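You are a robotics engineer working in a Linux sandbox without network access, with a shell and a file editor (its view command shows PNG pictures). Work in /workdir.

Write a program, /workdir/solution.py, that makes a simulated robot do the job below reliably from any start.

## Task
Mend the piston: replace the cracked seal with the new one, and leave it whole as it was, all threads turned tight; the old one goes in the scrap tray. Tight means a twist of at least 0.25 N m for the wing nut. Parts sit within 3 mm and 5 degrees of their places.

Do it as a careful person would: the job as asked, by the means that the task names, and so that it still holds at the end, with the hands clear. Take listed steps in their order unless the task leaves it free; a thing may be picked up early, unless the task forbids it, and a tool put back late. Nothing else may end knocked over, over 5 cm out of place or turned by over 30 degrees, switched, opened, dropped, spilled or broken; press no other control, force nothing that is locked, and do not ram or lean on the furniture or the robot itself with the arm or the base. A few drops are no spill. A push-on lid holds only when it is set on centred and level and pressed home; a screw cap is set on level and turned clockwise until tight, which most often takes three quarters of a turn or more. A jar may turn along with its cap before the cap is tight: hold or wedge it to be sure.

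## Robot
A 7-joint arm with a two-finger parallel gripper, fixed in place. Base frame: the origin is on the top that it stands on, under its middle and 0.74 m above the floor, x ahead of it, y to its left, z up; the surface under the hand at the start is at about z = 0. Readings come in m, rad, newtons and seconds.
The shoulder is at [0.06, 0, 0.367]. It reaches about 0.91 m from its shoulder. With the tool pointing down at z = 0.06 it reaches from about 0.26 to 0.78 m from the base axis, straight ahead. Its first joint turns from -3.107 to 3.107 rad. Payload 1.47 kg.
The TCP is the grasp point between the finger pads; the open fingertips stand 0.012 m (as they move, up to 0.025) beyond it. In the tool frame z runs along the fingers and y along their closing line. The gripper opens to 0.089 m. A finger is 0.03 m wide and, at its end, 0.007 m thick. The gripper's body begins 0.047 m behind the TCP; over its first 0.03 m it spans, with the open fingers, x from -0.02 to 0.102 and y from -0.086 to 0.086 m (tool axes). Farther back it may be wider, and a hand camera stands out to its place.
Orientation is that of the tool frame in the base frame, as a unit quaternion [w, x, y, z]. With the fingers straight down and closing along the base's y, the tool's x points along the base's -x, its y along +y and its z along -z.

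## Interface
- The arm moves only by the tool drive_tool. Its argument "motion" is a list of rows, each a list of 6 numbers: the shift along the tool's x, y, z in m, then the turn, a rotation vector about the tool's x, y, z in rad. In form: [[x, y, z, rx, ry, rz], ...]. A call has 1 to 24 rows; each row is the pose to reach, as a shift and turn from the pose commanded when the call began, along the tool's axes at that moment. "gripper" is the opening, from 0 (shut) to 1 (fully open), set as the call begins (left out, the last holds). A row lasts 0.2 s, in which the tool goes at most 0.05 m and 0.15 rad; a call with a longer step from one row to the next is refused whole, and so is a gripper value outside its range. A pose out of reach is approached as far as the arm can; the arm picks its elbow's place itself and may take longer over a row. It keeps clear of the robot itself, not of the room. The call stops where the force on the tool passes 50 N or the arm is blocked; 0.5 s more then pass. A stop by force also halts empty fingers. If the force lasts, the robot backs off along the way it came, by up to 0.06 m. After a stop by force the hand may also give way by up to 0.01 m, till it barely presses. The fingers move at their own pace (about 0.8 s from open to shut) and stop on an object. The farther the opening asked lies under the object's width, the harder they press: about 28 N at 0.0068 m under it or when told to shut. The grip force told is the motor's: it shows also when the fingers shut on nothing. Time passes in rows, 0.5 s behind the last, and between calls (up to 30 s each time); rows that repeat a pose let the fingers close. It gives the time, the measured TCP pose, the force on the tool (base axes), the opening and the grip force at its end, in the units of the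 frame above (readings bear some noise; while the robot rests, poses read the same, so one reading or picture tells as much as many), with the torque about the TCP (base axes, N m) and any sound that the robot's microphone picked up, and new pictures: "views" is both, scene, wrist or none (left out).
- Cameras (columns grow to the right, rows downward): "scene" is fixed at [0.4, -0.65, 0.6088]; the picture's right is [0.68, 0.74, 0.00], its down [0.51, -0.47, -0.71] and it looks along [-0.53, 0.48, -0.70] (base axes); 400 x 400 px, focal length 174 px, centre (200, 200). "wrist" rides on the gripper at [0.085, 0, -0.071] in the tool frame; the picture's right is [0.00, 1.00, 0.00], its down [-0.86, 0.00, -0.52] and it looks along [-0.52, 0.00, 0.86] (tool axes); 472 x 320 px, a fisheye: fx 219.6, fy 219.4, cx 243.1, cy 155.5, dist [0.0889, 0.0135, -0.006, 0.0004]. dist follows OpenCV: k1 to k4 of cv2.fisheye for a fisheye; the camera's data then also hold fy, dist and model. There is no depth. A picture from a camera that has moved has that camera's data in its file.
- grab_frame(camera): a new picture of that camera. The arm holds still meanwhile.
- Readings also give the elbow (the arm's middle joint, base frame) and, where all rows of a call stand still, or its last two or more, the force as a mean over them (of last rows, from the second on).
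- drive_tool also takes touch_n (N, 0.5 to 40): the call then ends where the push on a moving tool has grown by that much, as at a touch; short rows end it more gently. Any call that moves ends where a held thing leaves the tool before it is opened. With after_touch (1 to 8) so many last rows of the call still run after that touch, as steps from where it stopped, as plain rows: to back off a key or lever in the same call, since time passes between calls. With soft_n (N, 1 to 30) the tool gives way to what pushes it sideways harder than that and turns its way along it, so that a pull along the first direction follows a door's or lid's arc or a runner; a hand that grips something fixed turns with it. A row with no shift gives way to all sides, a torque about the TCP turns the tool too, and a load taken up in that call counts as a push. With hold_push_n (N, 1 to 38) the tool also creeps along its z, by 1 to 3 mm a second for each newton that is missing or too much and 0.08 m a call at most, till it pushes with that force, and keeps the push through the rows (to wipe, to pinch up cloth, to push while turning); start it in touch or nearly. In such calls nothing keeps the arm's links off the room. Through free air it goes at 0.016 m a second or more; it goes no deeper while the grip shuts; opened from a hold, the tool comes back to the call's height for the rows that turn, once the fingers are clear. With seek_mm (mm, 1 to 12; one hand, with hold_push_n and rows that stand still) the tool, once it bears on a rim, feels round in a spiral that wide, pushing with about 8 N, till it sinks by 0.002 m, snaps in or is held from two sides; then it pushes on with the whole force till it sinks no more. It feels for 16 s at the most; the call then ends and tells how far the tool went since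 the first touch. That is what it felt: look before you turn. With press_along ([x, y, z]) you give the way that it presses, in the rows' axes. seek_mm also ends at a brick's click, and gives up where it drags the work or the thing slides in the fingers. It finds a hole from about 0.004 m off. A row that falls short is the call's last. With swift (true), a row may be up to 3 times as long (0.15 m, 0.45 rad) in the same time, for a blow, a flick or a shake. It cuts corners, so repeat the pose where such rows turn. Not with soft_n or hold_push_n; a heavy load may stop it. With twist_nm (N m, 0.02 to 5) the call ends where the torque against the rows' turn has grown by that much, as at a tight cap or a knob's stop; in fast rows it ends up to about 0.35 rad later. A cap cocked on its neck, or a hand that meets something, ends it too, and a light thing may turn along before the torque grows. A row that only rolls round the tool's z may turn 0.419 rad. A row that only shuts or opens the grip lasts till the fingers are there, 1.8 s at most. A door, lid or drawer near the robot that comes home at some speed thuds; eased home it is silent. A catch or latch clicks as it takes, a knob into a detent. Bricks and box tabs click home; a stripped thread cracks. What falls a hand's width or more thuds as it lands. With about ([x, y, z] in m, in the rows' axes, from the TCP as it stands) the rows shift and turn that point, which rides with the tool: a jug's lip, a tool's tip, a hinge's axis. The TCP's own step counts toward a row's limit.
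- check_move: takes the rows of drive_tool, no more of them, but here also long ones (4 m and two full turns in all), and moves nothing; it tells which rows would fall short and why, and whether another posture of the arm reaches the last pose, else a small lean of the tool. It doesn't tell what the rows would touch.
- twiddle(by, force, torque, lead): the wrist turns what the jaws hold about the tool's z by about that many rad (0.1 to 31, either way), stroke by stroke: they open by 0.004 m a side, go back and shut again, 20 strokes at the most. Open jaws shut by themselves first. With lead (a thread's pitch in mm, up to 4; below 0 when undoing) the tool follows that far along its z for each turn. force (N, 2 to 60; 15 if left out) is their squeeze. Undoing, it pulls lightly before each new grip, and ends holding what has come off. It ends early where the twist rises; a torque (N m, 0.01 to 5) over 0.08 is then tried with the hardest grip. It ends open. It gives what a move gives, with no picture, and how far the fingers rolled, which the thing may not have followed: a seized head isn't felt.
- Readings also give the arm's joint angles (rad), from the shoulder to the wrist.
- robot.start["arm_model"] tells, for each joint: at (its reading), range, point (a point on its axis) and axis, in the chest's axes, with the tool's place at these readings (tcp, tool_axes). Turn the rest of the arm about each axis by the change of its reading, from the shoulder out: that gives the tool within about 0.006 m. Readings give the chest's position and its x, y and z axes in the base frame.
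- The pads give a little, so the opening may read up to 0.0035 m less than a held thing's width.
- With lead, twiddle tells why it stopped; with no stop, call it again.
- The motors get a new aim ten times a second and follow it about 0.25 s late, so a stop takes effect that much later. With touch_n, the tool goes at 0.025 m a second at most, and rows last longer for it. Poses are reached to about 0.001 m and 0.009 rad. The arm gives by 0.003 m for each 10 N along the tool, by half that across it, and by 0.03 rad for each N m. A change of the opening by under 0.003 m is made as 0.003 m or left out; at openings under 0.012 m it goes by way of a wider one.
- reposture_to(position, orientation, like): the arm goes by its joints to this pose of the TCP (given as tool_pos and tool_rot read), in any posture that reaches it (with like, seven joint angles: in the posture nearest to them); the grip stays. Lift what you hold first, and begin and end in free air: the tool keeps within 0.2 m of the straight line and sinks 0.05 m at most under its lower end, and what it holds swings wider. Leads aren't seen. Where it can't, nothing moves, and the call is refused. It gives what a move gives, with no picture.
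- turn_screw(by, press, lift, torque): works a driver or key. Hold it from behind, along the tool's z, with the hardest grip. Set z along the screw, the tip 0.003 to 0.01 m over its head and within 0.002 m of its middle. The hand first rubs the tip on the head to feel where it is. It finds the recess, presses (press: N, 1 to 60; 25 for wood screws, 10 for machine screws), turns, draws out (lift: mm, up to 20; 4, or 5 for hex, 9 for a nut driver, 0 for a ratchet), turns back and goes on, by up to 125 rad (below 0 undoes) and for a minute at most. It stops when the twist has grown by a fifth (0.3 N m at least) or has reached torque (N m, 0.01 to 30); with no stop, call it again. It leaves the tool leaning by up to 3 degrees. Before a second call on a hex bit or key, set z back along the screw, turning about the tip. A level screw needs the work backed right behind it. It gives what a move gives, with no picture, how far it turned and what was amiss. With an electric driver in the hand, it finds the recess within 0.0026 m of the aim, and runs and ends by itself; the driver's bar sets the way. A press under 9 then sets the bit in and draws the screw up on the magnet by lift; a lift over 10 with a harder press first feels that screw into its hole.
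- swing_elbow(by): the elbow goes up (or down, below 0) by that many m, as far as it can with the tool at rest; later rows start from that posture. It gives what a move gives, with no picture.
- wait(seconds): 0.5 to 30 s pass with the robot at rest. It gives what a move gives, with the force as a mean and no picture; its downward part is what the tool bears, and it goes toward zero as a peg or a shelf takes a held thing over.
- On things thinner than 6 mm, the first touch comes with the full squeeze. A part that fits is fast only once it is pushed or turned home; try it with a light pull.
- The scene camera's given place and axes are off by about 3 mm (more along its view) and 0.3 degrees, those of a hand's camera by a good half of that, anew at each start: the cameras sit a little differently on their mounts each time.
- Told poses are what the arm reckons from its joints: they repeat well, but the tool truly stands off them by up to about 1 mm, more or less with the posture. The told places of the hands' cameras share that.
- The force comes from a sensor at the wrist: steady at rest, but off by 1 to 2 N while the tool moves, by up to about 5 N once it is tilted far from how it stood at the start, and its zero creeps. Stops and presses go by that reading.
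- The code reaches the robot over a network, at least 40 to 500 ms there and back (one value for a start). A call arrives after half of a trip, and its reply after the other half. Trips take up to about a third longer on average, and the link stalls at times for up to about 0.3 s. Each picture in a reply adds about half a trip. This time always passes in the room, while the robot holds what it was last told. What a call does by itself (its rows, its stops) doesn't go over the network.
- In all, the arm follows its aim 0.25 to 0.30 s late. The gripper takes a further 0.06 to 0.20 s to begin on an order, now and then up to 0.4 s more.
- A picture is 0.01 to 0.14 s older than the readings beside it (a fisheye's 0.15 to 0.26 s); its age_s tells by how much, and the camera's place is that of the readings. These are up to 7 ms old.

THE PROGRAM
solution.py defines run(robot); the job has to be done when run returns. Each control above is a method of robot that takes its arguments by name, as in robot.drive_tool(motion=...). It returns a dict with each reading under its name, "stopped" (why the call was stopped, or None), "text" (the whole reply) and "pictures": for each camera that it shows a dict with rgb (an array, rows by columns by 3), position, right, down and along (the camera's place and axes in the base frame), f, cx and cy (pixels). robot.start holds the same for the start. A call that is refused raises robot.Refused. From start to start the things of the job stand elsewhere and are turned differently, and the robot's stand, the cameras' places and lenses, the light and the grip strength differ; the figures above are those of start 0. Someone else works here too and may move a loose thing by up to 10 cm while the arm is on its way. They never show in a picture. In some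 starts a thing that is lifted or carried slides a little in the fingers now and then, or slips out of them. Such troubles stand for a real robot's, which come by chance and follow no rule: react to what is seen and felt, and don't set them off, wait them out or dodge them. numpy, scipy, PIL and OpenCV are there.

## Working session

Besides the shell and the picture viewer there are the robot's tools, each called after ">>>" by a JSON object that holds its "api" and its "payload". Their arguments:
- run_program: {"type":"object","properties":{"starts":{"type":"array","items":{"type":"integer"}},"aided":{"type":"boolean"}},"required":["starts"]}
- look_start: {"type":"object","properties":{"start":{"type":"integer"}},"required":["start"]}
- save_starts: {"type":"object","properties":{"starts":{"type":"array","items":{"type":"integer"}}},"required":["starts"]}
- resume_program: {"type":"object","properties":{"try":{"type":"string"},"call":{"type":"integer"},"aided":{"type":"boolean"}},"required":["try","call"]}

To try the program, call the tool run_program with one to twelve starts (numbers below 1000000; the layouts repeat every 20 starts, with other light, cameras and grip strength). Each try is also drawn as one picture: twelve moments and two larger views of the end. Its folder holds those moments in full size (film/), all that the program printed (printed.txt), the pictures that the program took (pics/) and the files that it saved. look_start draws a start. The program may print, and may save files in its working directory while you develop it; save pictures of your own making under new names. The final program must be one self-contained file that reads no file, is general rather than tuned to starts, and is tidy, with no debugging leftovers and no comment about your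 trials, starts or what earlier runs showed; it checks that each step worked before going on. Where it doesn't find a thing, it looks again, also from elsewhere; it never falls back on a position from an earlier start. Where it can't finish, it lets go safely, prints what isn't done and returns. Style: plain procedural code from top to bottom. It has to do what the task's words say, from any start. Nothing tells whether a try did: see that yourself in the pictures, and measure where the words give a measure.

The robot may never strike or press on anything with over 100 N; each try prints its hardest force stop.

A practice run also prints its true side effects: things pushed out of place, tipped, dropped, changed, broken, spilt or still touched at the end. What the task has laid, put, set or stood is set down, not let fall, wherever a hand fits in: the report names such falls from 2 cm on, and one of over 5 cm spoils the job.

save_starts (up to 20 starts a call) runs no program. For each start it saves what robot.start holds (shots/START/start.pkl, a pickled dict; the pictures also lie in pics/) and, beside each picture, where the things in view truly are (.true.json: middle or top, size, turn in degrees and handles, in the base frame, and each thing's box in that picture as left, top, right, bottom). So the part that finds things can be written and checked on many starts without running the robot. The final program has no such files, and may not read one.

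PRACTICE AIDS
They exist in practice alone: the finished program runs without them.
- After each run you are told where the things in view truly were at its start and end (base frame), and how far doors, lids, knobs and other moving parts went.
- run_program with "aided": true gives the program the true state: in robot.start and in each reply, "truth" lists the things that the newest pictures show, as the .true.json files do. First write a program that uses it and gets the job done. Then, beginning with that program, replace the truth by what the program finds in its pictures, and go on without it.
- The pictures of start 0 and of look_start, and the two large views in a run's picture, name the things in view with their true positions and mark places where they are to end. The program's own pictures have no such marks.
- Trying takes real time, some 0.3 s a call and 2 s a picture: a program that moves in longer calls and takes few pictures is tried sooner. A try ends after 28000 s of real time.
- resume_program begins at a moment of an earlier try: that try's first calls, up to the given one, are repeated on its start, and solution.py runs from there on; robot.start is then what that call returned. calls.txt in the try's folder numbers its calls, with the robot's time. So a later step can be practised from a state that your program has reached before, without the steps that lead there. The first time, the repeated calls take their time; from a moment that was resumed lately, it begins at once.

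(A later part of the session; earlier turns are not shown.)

View /workdir/tmp/m_scene0.png

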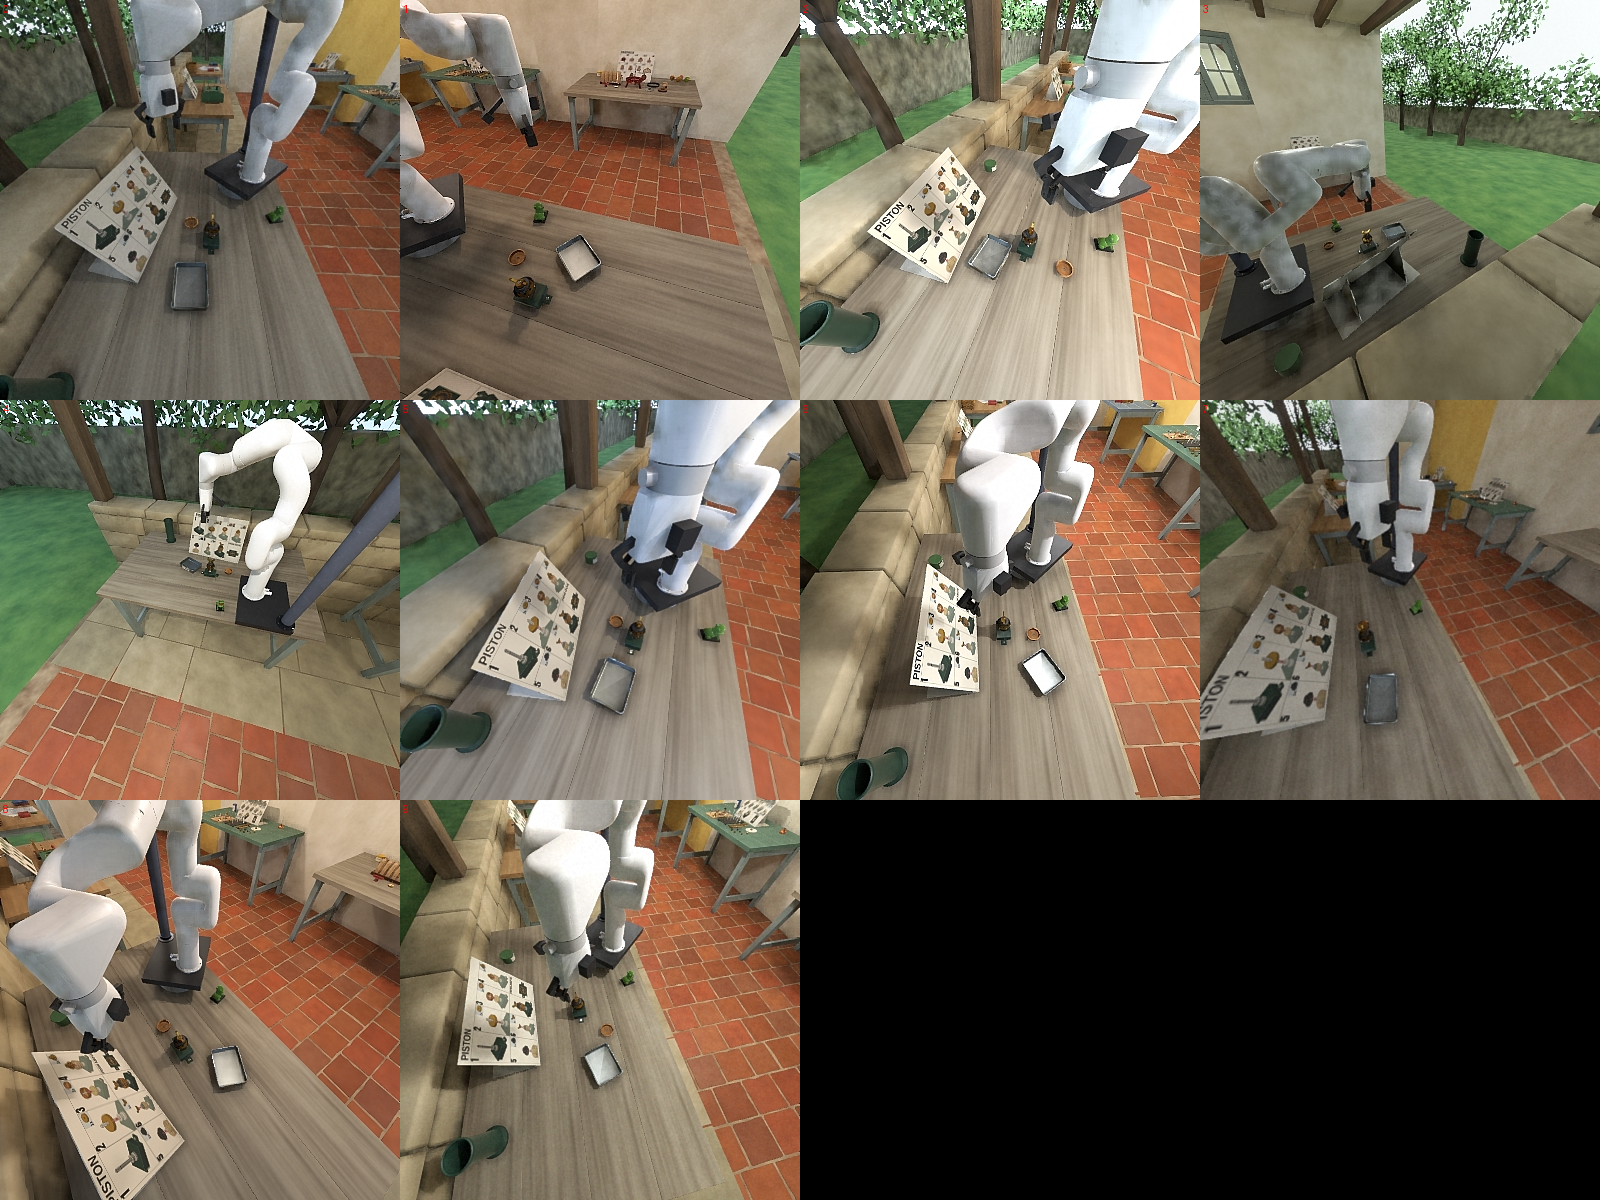

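View /workdir/tmp/m_scene1.png

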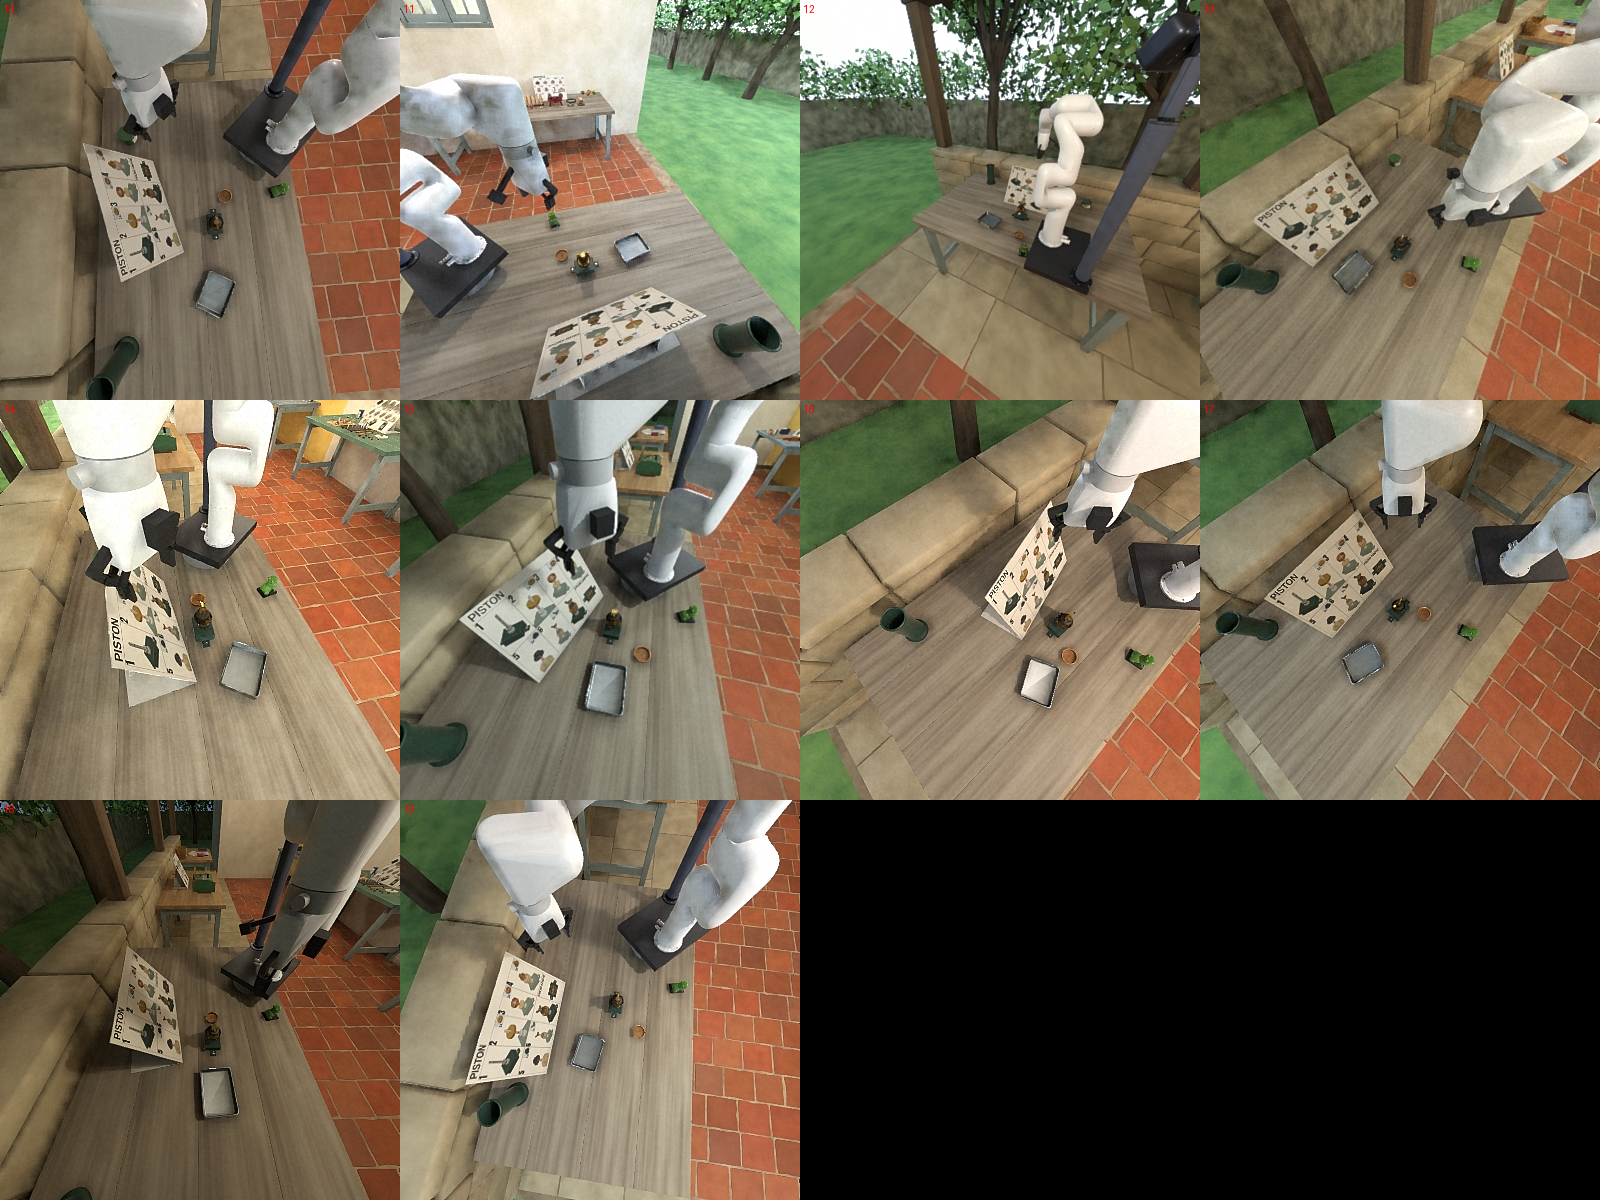

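View /workdir/tmp/m_wrist0.png

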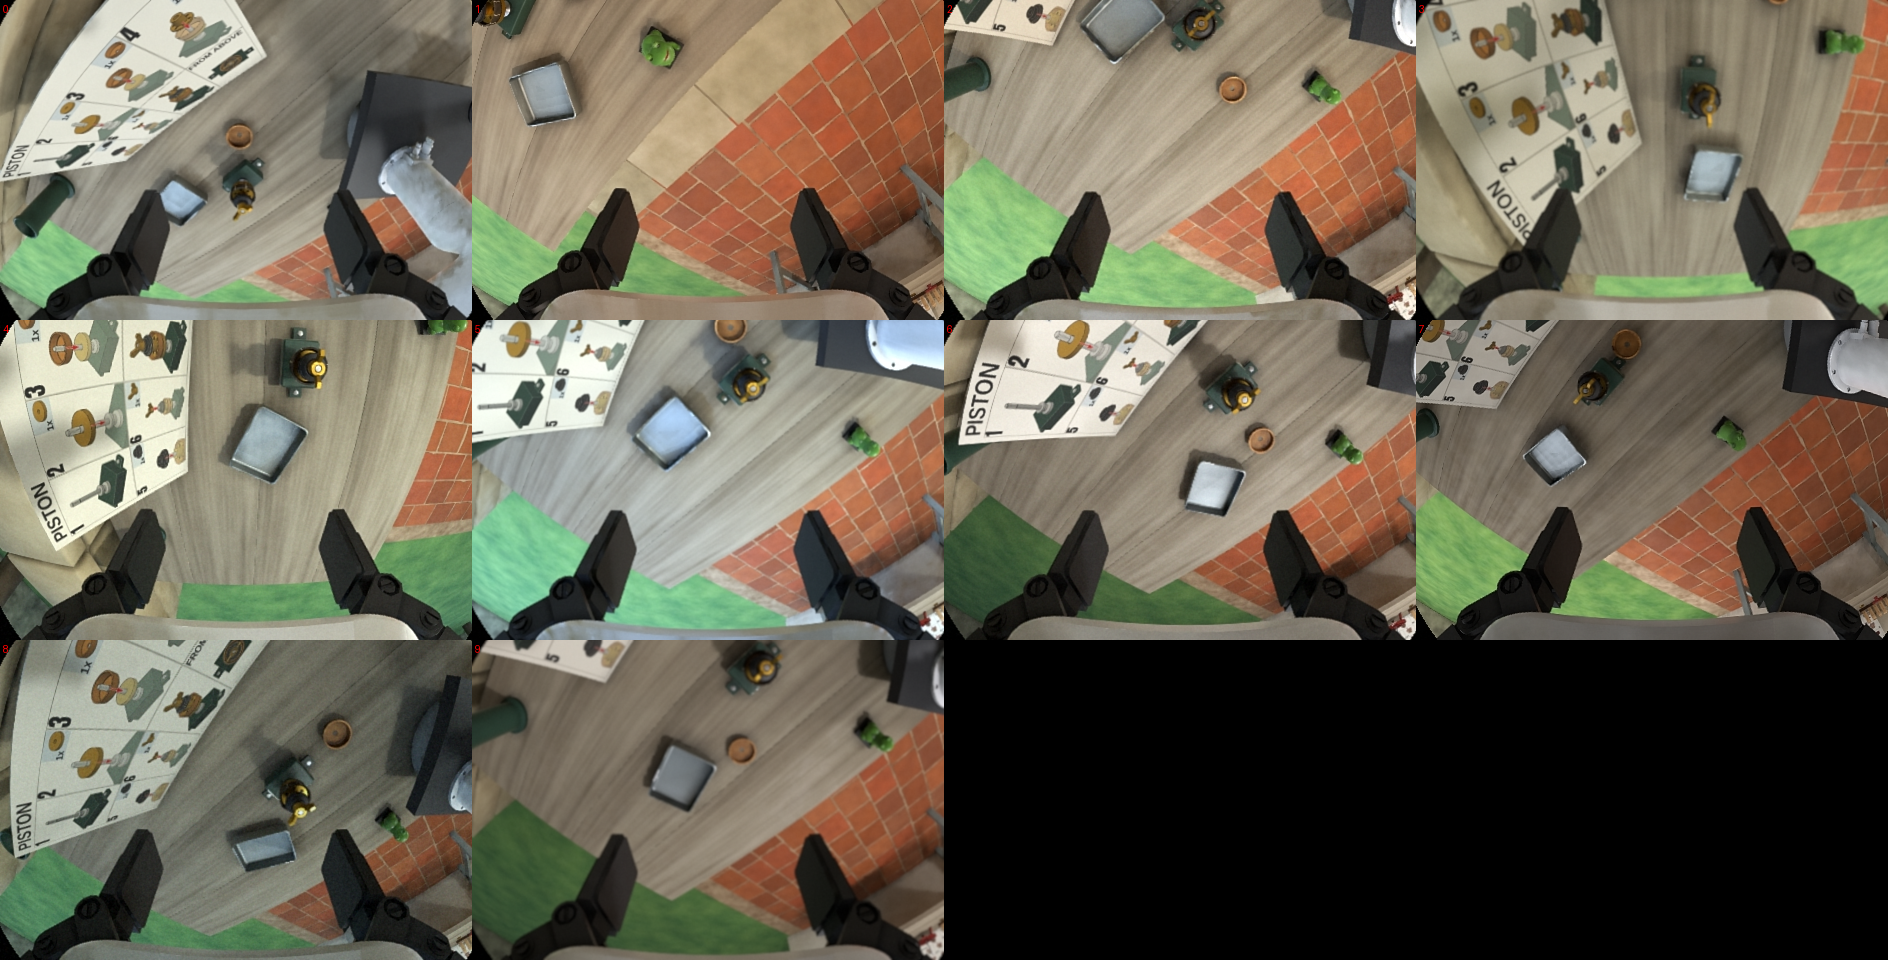

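```bash
cd /workdir; cat > tmp/base.py <<'E'
import numpy as np, cv2, pickle
from scipy.spatial.transform import Rotation as Rot

def rot_of(r):
    w,x,y,z=r['tool_rot']; return Rot.from_quat([x,y,z,w]).as_matrix()
def pos_of(r): return np.array(r['tool_pos'],float)
def down(yaw):
    return Rot.from_euler('z',yaw).as_matrix()@np.diag([-1.,1,-1])
class S: pass
def go(robot,p,R,step=0.04,ang=0.12,**kw):
    while True:
        p0,R0=pos_of(S.r),rot_of(S.r)
        d=R0.T@(np.array(p)-p0); w=Rot.from_matrix(R0.T@R).as_rotvec()
        n=max(1,int(np.ceil(max(np.linalg.norm(d)/step,np.linalg.norm(w)/ang))))
        m=min(n,24)
        rows=[[float(v) for v in np.r_[d,w]*(i+1)/n] for i in range(m)]
        S.r=robot.drive_tool(motion=rows,**kw)
        if S.r['stopped']: print('STOP',S.r['stopped'])
        if m==n or S.r['stopped']: return S.r
CAMP=np.array([0.085,0,-0.071]); 
CR=np.array([[0,1,0],[-0.8557,0,-0.5174],[-0.5174,0,0.8557]]).T
def look_pose(target,az,el,dist):
    # camera at azimuth az, elevation el from target
    v=np.array([np.cos(az)*np.cos(el),np.sin(az)*np.cos(el),np.sin(el)])
    c=np.array(target)+dist*v
    al=-v; right=np.array([-np.sin(az),np.cos(az),0]); 
    dn=np.cross(al,right)
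    C=np.c_[right,dn,al]
    R=C@CR.T
    u,_,vt=np.linalg.svd(R);R=u@vt
    return c-R@CAMP,R
E
cat tmp/base.py > solution.py; cat >> solution.py <<'E'
def run(robot):
    S.r=robot.start
    print(robot.start['truth'])
    P=np.array([0.141,-0.354,0])
    for yaw,z,back in ((0,0.25,0.0),(0,0.17,0.0),(np.pi/2,0.17,0),(-np.pi/2,0.17,0)):
        r=go(robot,P+[0,0,z],down(yaw),views='both'); print(r['text'])
    go(robot,P+[0,0,0.3],down(-np.pi*0.75))
    for tgt in ([-0.103+0.08*-0.56,-0.534+0.08*0.83,0.15],[-0.103+0.08*0.56,-0.534-0.08*0.83,0.15]):
        n=np.array([0.83,0.56,0])
        p=np.array(tgt)+n*0.1+[0,0,0.14]
        R=down(np.arctan2(n[1],n[0])-np.pi)
        r=go(robot,p,R,views='both'); print(r['text'])
E
```

```text
(no output)
```

>>> {"api": "run_program", "payload": {"starts": [0], "aided": true}}

```text
start 0: the program ran to its end; ended at 24 s after 8 calls; force stops 0; side effects: none; picture: runs/003_start0/film.png
truly, at the start (base frame, m): piston body middle [0.141, -0.354, 0.059], turned 135.0 degrees; seal middle [0.028, -0.36, 0.009], turned -116.0 degrees; spreader middle [0.141, -0.354, 0.082], turned 135.0 degrees; valve weight middle [0.141, -0.354, 0.104], turned 135.0 degrees; wing nut middle [0.141, -0.354, 0.125], turned 135.0 degrees; cracked seal middle [0.141, -0.354, 0.074], turned 135.0 degrees; scrap tray top [0.222, -0.53, 0.004], turned 138.0 degrees; leaflet middle [-0.103, -0.534, 0.133], turned 124.0 degrees
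truly, at the end (base frame, m): piston body middle [0.141, -0.354, 0.059], turned 135.0 degrees; seal middle [0.028, -0.36, 0.009], turned -116.0 degrees; spreader middle [0.141, -0.354, 0.082], turned 135.0 degrees; valve weight middle [0.141, -0.354, 0.104], turned 135.0 degrees; wing nut middle [0.141, -0.354, 0.125], turned 135.0 degrees; cracked seal middle [0.141, -0.354, 0.074], turned 135.0 degrees; scrap tray top [0.222, -0.53, 0.004], turned 138.0 degrees; leaflet middle [-0.103, -0.534, 0.133], turned 124.0 degrees; scrap tray middle [0.222, -0.53, 0.016], turned 138.0 degrees
: [0.02, -0.03, 0.0]
opening: 0.0888
gripper_force: 0.1
joint angles: [-1.84, -0.281, 0.49, 2.534, 0.169, 0.866, 1.665]
elbow: [0.094, 0.0289, 0.6609]
joints allow a turn about the tool's z of: [2.094, -4.887]
chest position: [0.0001, -0.0001, 0.3671]
chest axes: [[1.0, 0.0, 0.0], [0.0, 1.0, 0.0], [0.0, 0.0, 1.0]]
time_s: 4.2
tool_pos: [0.1409, -0.3546, 0.1699]
tool_rot: [0.0, 0.0, 1.0, 0.0]
ft_force: [0.0, -0.2, 0.2]
moment: [0.04, 0.0, 0.0]
opening: 0.0888
gripper_force: 0.1
joint angles: [-1.854, -0.061, 0.511, 2.621, 0.054, 0.574, 1.754]
elbow: [0.077, -0.034, 0.6621]
joints allow a turn about the tool's z of: [1.222, -4.712]
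chest position: [0.0001, -0.0001, 0.3671]
chest axes: [[1.0, 0.0, 0.0], [0.0, 1.0, 0.0], [0.0, 0.0, 1.0]]
time_s: 8.4
tool_pos: [0.1405, -0.3541, 0.1704]
tool_rot: [0.002, 0.708, -0.707, 0.001]
ft_force: [0.0, -0.3, 0.1]
moment: [0.05, 0.0, 0.01]
opening: 0.0888
gripper_force: 0.0
joint angles: [-1.709, -0.063, 0.367, 2.627, 0.038, 0.569, 0.195]
elbow: [0.074, -0.0331, 0.663]
joints allow a turn about the tool's z of: [2.793, -3.142]
chest position: [0.0001, -0.0001, 0.3671]
chest axes: [[1.0, 0.0, 0.0], [0.0, 1.0, 0.0], [0.0, 0.0, 1.0]]
time_s: 16.6
tool_pos: [0.1404, -0.3549, 0.17]
tool_rot: [0.001, 0.707, 0.707, 0.001]
ft_force: [0.1, 0.0, 0.0]
moment: [-0.01, 0.01, 0.0]
opening: 0.0888
gripper_force: 0.0
joint angles: [-1.449, -0.054, 0.101, 2.621, 0.014, 0.572, -2.93]
elbow: [0.0699, -0.0362, 0.662]
joints allow a turn about the tool's z of: [5.934, 0.0]
chest position: [0.0001, -0.0001, 0.3671]
chest axes: [[1.0, 0.0, 0.0], [0.0, 1.0, 0.0], [0.0, 0.0, 1.0]]
time_s: 21.6
tool_pos: [-0.0648, -0.4128, 0.2897]
tool_rot: [0.002, 0.956, 0.294, 0.002]
ft_force: [0.0, -0.1, 0.1]
moment: [0.02, 0.01, 0.0]
opening: 0.0888
gripper_force: 0.0
joint angles: [-1.693, -0.086, -0.171, 2.25, -0.012, 0.976, -2.454]
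elbow: [0.0478, -0.0249, 0.6631]
joints allow a turn about the tool's z of: [5.411, -0.524]
chest position: [0.0001, -0.0001, 0.3671]
chest axes: [[1.0, 0.0, 0.0], [0.0, 1.0, 0.0], [0.0, 0.0, 1.0]]
time_s: 23.8
tool_pos: [0.0259, -0.545, 0.289]
tool_rot: [-0.001, 0.956, 0.294, 0.001]
ft_force: [-0.2, -0.4, 0.5]
moment: [0.04, -0.04, 0.0]
opening: 0.0888
gripper_force: 0.1
joint angles: [-1.641, 0.288, 0.009, 1.785, -0.003, 1.072, -2.227]
elbow: [0.0511, -0.133, 0.6331]
joints allow a turn about the tool's z of: [5.934, -0.873]
chest position: [0.0001, -0.0001, 0.3671]
chest axes: [[1.0, 0.0, 0.0], [0.0, 1.0, 0.0], [0.0, 0.0, 1.0]]
```

```bash
cd /workdir; ls runs/003_start0 runs/003_start0/*/; cat runs/003_start0/calls.txt | cut -c1-200; cat > tmp/sheet.py <<'E'
import sys,glob
from PIL import Image, ImageDraw
def sheet(files,out,cols=2,scale=2,crop=None):
    ims=[Image.open(f).convert('RGB') for f in files]
    if crop: ims=[i.crop(crop) for i in ims]
    ims=[i.resize((int(i.width*scale),int(i.height*scale)),Image.BICUBIC) for i in ims]
    w=max(i.width for i in ims);h=max(i.height for i in ims)
    M=Image.new('RGB',(w*cols,h*((len(ims)+cols-1)//cols)))
    for k,(i,f) in enumerate(zip(ims,files)):
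        ImageDraw.Draw(i).text((3,3),f[-40:],fill=(255,0,255)); M.paste(i,((k%cols)*w,(k//cols)*h))
    M.save(out)
if __name__=='__main__':
    sheet(sys.argv[4:],sys.argv[1],int(sys.argv[2]),float(sys.argv[3]))
E
python3 tmp/sheet.py tmp/a.png 2 2 runs/003_start0/pics/*wrist.png
```

```text
runs/003_start0:
calls.txt
film
film.png
pics
printed.txt
solution.py

runs/003_start0/film/:
00_0s.png
01_2s.png
02_2s.png
03_4s.png
04_8s.png
05_15s.png
06_15s.png
07_17s.png
08_22s.png
09_24s.png
10_24s.png
11_24s.png

runs/003_start0/pics/:
000_scene.json
000_scene.png
000_wrist.json
000_wrist.png
001_scene.json
001_scene.png
001_wrist.json
001_wrist.png
002_scene.json
002_scene.png
002_wrist.json
002_wrist.png
003_scene.json
003_scene.png
003_wrist.json
003_wrist.png
004_scene.json
004_scene.png
004_wrist.json
004_wrist.png
005_scene.json
005_scene.png
005_wrist.json
005_wrist.png
007_scene.json
007_scene.png
007_wrist.json
007_wrist.png
008_scene.json
008_scene.png
008_wrist.json
008_wrist.png
1 2.2 s drive_tool
2 4.2 s drive_tool
3 8.4 s drive_tool
4 14.6 s drive_tool
5 16.6 s drive_tool
6 19.4 s drive_tool
7 21.6 s drive_tool
8 23.8 s drive_tool
```

View /workdir/tmp/a.png

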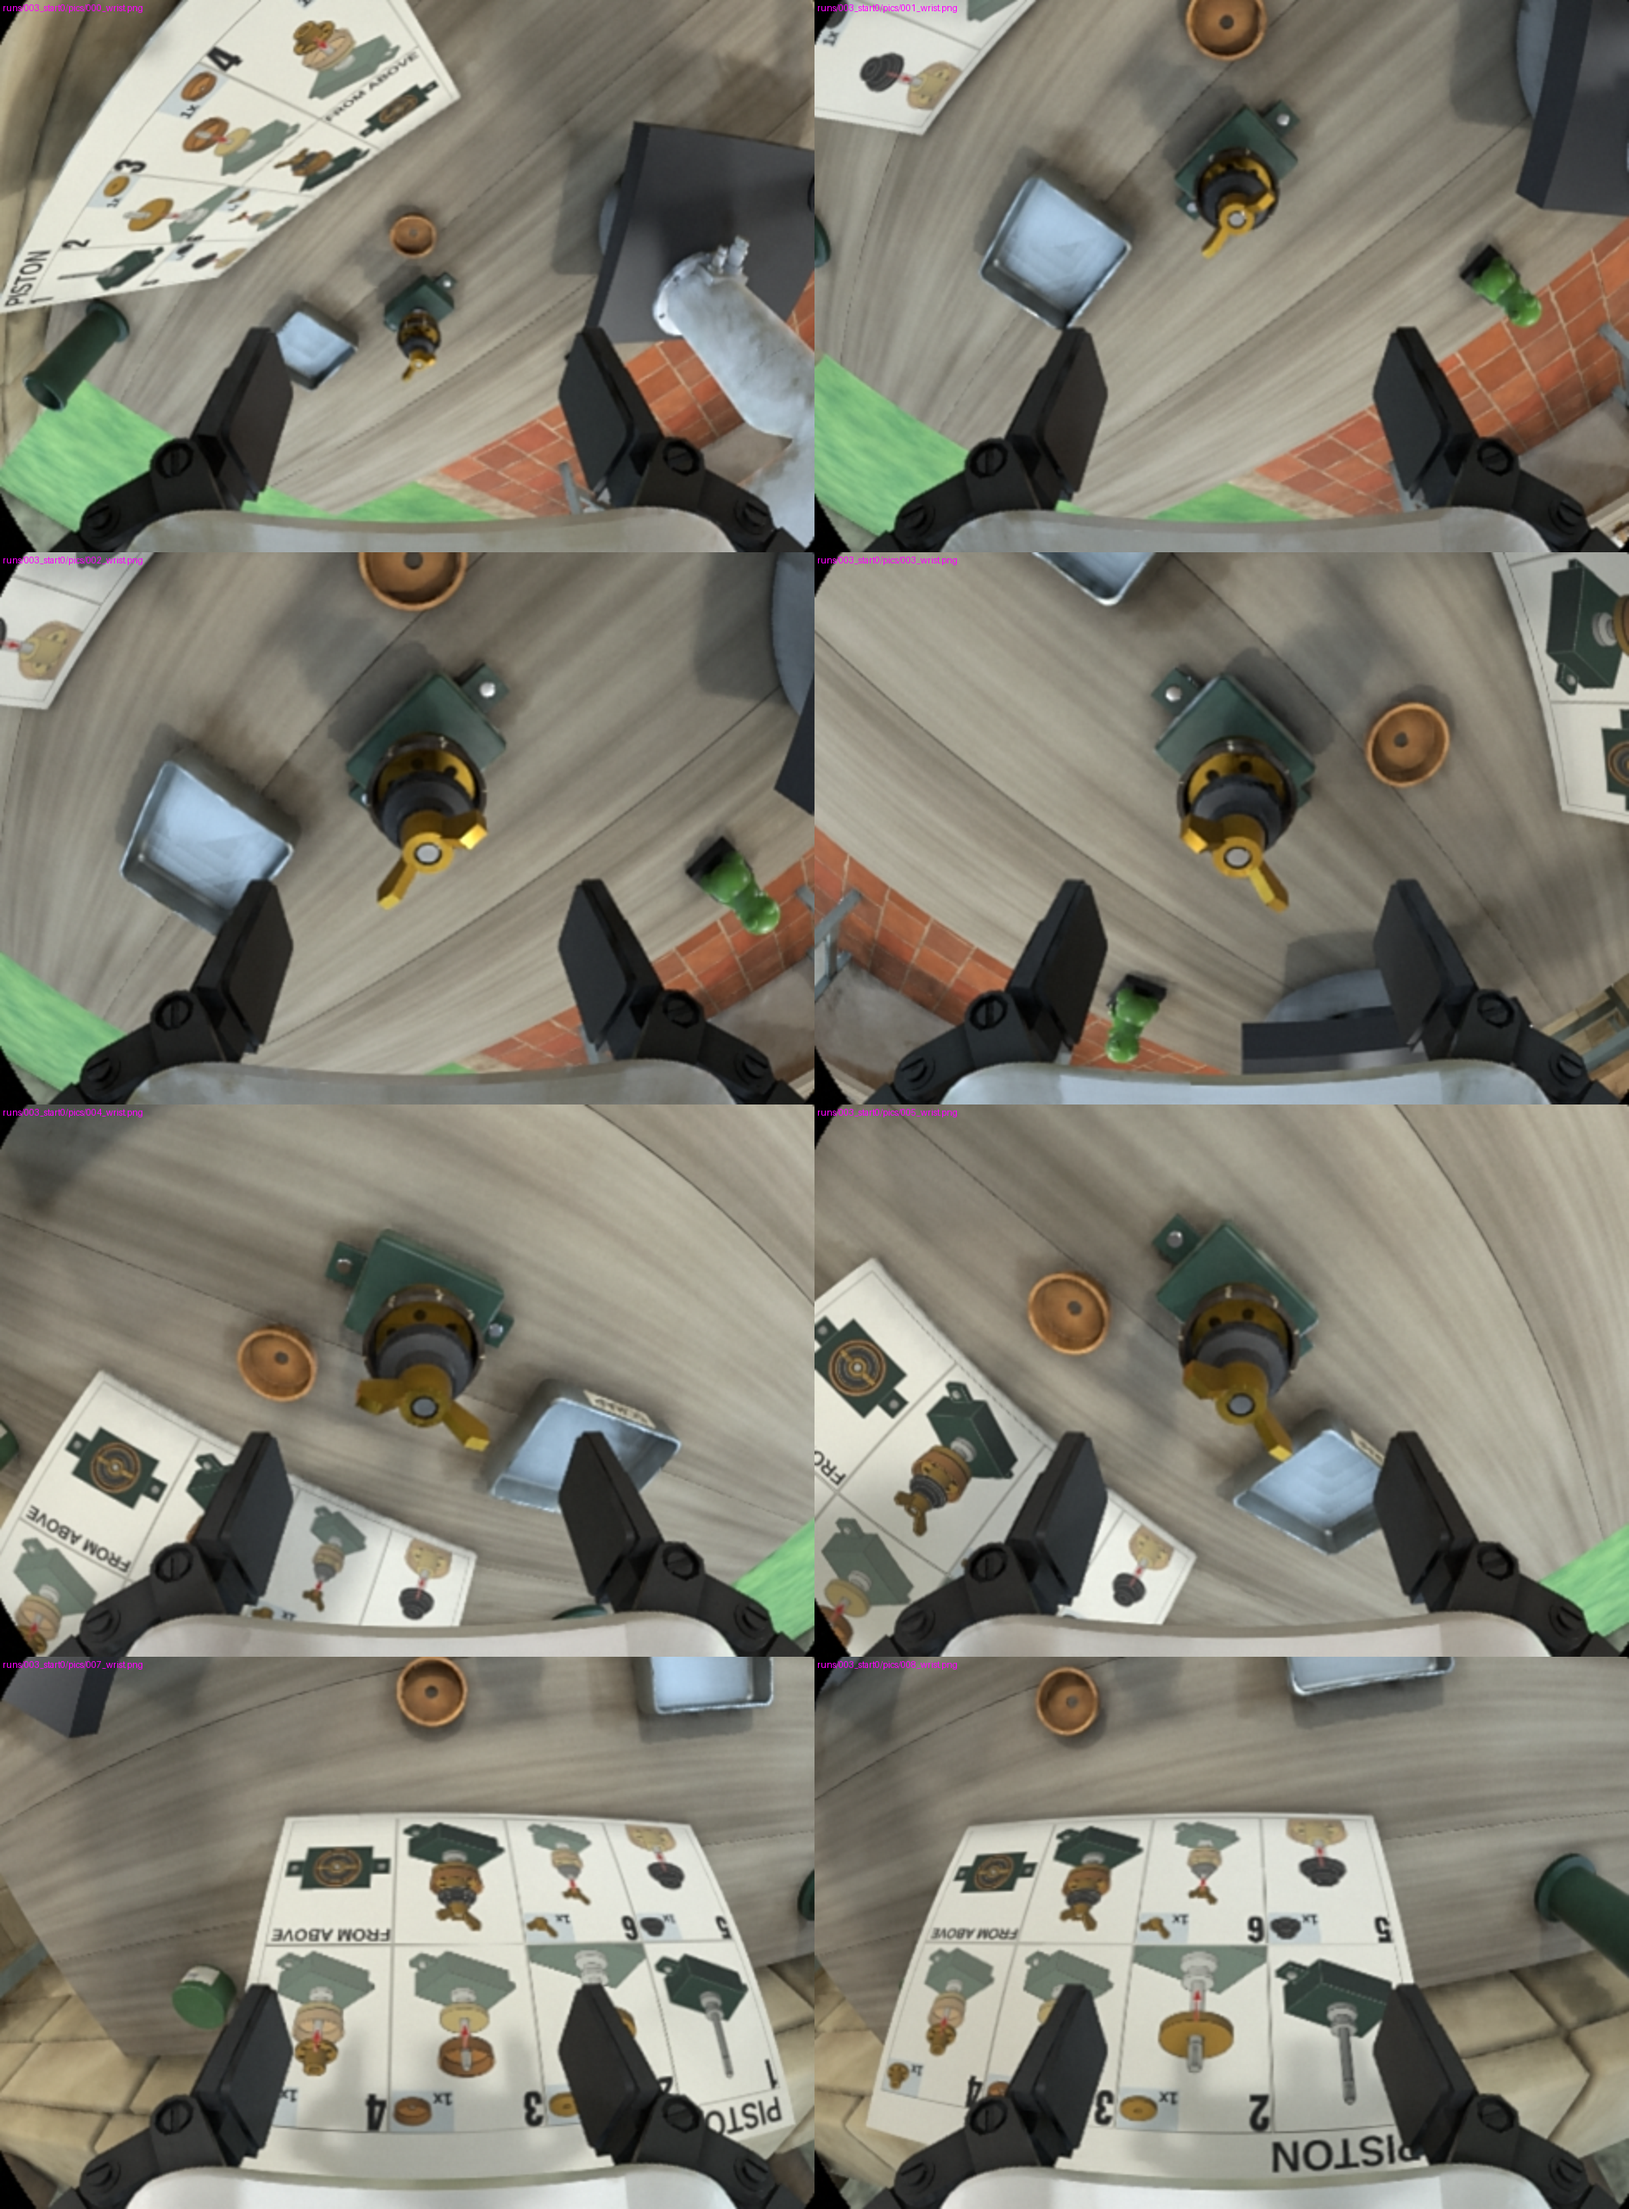

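```bash
cd /workdir; sed -i 's/al=-v; right=np.array(\[-np.sin(az),np.cos(az),0\]);/al=-v; right=-np.array([-np.sin(az),np.cos(az),0]);/' tmp/base.py; cat tmp/base.py > solution.py; cat >> solution.py <<'E'
def run(robot):
    S.r=robot.start
    P=np.array([0.141,-0.354,0])
    go(robot,P+[0,0,0.3],down(0))
    go(robot,[0.28,-0.3,0.25],down(0))
    go(robot,[0.28,-0.3,0.05],down(0))
    for g in (1,0.9,0.8,0.7,0.6,0.5,0.4,0.3,0.2,0.1,0):
        S.r=robot.drive_tool(motion=[[0]*6]*4,gripper=g)
        r=go(robot,[0.28,-0.3,0.03],down(0),views='wrist')
        r=go(robot,[0.28,-0.3,0.005],down(0),step=0.0015,touch_n=2)
        print(g,r['opening'],r['tool_pos'],r['ft_force'],r['time_s'])
        if g==1: print(r['text'])
        r=go(robot,[0.28,-0.3,0.04],down(0))
    go(robot,[0.28,-0.3,0.25],down(0),gripper=1)
    for az,el,d in ((135,30,0.12),(135,10,0.11),(135,0,0.11),(135,15,0.085)):
        p,R=look_pose(P+[0,0,0.1],np.radians(az),np.radians(el),d)
        print(p)
        if el==30: go(robot,p+[0,0,0.1],R)
        r=go(robot,p,R); S.r=robot.wait(seconds=0.5); robot.grab_frame(camera='wrist');print(r['text'])
E
```

```text
(no output)
```

>>> {"api": "run_program", "payload": {"starts": [0], "aided": true}}

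```text
start 0: the program ran to its end; ended at 105 s after 61 calls; force stops 0; side effects: none; picture: runs/004_start0/film.png
truly, at the start (base frame, m): piston body middle [0.141, -0.354, 0.059], turned 135.0 degrees; seal middle [0.028, -0.36, 0.009], turned -116.0 degrees; spreader middle [0.141, -0.354, 0.082], turned 135.0 degrees; valve weight middle [0.141, -0.354, 0.104], turned 135.0 degrees; wing nut middle [0.141, -0.354, 0.125], turned 135.0 degrees; cracked seal middle [0.141, -0.354, 0.074], turned 135.0 degrees; scrap tray top [0.222, -0.53, 0.004], turned 138.0 degrees; leaflet middle [-0.103, -0.534, 0.133], turned 124.0 degrees
truly, at the end (base frame, m): piston body middle [0.141, -0.354, 0.059], turned 135.0 degrees; seal middle [0.028, -0.36, 0.009], turned -116.0 degrees; spreader middle [0.141, -0.354, 0.082], turned 135.0 degrees; valve weight middle [0.141, -0.354, 0.104], turned 135.0 degrees; wing nut middle [0.141, -0.354, 0.125], turned 135.0 degrees; cracked seal middle [0.141, -0.354, 0.074], turned 135.0 degrees; scrap tray top [0.222, -0.53, 0.004], turned 138.0 degrees; scrap tray middle [0.222, -0.53, 0.016], turned 138.0 degrees; leaflet middle [-0.103, -0.534, 0.133], turned 124.0 degrees; frog middle [0.255, -0.071, 0.038], turned 147.0 degrees
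e tool changed by as much as was asked; the commanded pose now lies on the row's line, as far along as the tool got
0.2 0.018 [0.2799, -0.3006, 0.0255] [-0.2, 0.0, 0.4] 70.6
STOP stopped in row 5: the force on the tool changed by as much as was asked; the commanded pose now lies on the row's line, as far along as the tool got
0.1 0.008 [0.2799, -0.3003, 0.025] [0.0, -0.2, 0.7] 77.1
STOP stopped in row 6: the force on the tool changed by as much as was asked; the commanded pose now lies on the row's line, as far along as the tool got
0 0.0 [0.2807, -0.3004, 0.0242] [0.0, 0.0, 0.6] 83.7
[ 0.14438182 -0.35738182  0.13880849]
time_s: 91.5
tool_pos: [0.1448, -0.3586, 0.1393]
tool_rot: [0.23, 0.369, 0.895, -0.096]
ft_force: [-0.3, -0.2, 0.3]
moment: [0.03, -0.02, 0.02]
opening: 0.0888
gripper_force: 0.0
joint angles: [-1.166, 0.019, -0.134, 2.709, 1.71, 0.246, 0.965]
elbow: [0.0762, -0.056, 0.659]
joints allow a turn about the tool's z of: [2.094, -4.014]
chest position: [0.0001, -0.0001, 0.3671]
chest axes: [[1.0, 0.0, 0.0], [0.0, 1.0, 0.0], [0.0, 0.0, 1.0]]
[ 0.14175588 -0.35475588  0.13636732]
time_s: 95.3
tool_pos: [0.1418, -0.3543, 0.1364]
tool_rot: [0.381, 0.349, 0.841, -0.16]
ft_force: [0.2, 0.2, 0.2]
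moment: [0.0, 0.04, -0.02]
opening: 0.0888
gripper_force: 0.1
joint angles: [-1.292, 0.04, -0.269, 2.808, 2.124, 0.672, 0.34]
elbow: [0.0641, -0.064, 0.6579]
joints allow a turn about the tool's z of: [2.618, -3.316]
chest position: [0.0001, -0.0001, 0.3671]
chest axes: [[1.0, 0.0, 0.0], [0.0, 1.0, 0.0], [0.0, 0.0, 1.0]]
[ 0.13727893 -0.35027893  0.13600045]
time_s: 98.8
tool_pos: [0.1371, -0.3499, 0.136]
tool_rot: [0.456, 0.333, 0.804, -0.187]
ft_force: [0.1, 0.0, 0.2]
moment: [0.01, 0.03, -0.01]
opening: 0.0888
gripper_force: 0.2
joint angles: [-1.379, 0.126, -0.349, 2.855, 2.098, 0.976, 0.197]
elbow: [0.059, -0.0881, 0.6509]
joints allow a turn about the tool's z of: [2.793, -3.142]
chest position: [0.0001, -0.0001, 0.3671]
chest axes: [[1.0, 0.0, 0.0], [0.0, 1.0, 0.0], [0.0, 0.0, 1.0]]
[ 0.16106958 -0.37406958  0.12966529]
time_s: 102.4
tool_pos: [0.1611, -0.3742, 0.1296]
tool_rot: [0.345, 0.355, 0.857, -0.141]
ft_force: [-0.2, -0.1, 0.3]
moment: [0.02, 0.01, 0.02]
opening: 0.0888
gripper_force: 0.1
joint angles: [-1.215, 0.106, -0.216, 2.7, 2.149, 0.546, 0.44]
elbow: [0.078, -0.0811, 0.653]
joints allow a turn about the tool's z of: [2.618, -3.491]
chest position: [0.0001, -0.0001, 0.3671]
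chest axes: [[1.0, 0.0, 0.0], [0.0, 1.0, 0.0], [0.0, 0.0, 1.0]]
```

```bash
cd /workdir; head -36 runs/004_start0/printed.txt | grep -v ^STOP | cut -c1-200; ls runs/004_start0/pics | tail -8; python3 - <<'E'
import sys,glob; sys.path.insert(0,'tmp')
from sheet import sheet
sheet(sorted(glob.glob('runs/004_start0/pics/*wrist.png'))[-4:],'tmp/a.png',2,3.5,crop=(130,30,360,270))
E
```

```text
1 0.0888 [0.2801, -0.2991, 0.0122] [0.2, 0.0, 0.5] 13.3
time_s: 13.3
tool_pos: [0.2801, -0.2991, 0.0122]
tool_rot: [0.0, -0.001, 1.0, 0.001]
ft_force: [0.2, 0.0, 0.5]
moment: [-0.03, 0.0, 0.01]
opening: 0.0888
gripper_force: 0.0
joint angles: [-1.25, 0.548, 0.178, 2.496, -0.707, 0.14, 2.744]
elbow: [0.131, -0.184, 0.59]
joints allow a turn about the tool's z of: [1.745, -6.283]
chest position: [0.0001, -0.0001, 0.3671]
chest axes: [[1.0, 0.0, 0.0], [0.0, 1.0, 0.0], [0.0, 0.0, 1.0]]
stopped in row 14: the force on the tool changed by as much as was asked; the commanded pose now lies on the row's line, as far along as the tool got
0.9 0.08 [0.2796, -0.3004, 0.0159] [0.2, 0.0, 0.8] 21.6
0.8 0.0708 [0.2802, -0.2994, 0.0184] [0.0, -0.2, 0.4] 29.0
0.7 0.062 [0.2808, -0.3005, 0.0204] [-0.3, 0.5, 1.2] 36.4
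0.6 0.0528 [0.2799, -0.2999, 0.0223] [-0.2, -0.2, 0.7] 43.5
0.5 0.044 [0.2808, -0.3002, 0.0236] [-0.1, -0.2, 0.7] 50.3
0.4 0.036 [0.2806, -0.2996, 0.0245] [-0.2, -0.1, 0.9] 57.1
0.3 0.0268 [0.2798, -0.3005, 0.025] [0.2, -0.2, 0.7] 63.8
0.2 0.018 [0.2799, -0.3006, 0.0255] [-0.2, 0.0, 0.4] 70.6
0.1 0.008 [0.2799, -0.3003, 0.025] [0.0, -0.2, 0.7] 77.1
0 0.0 [0.2807, -0.3004, 0.0242] [0.0, 0.0, 0.6] 83.7
[ 0.14438182 -0.35738182  0.13880849]
065_wrist.json
065_wrist.png
069_wrist.json
069_wrist.png
072_wrist.json
072_wrist.png
076_wrist.json
076_wrist.png
```

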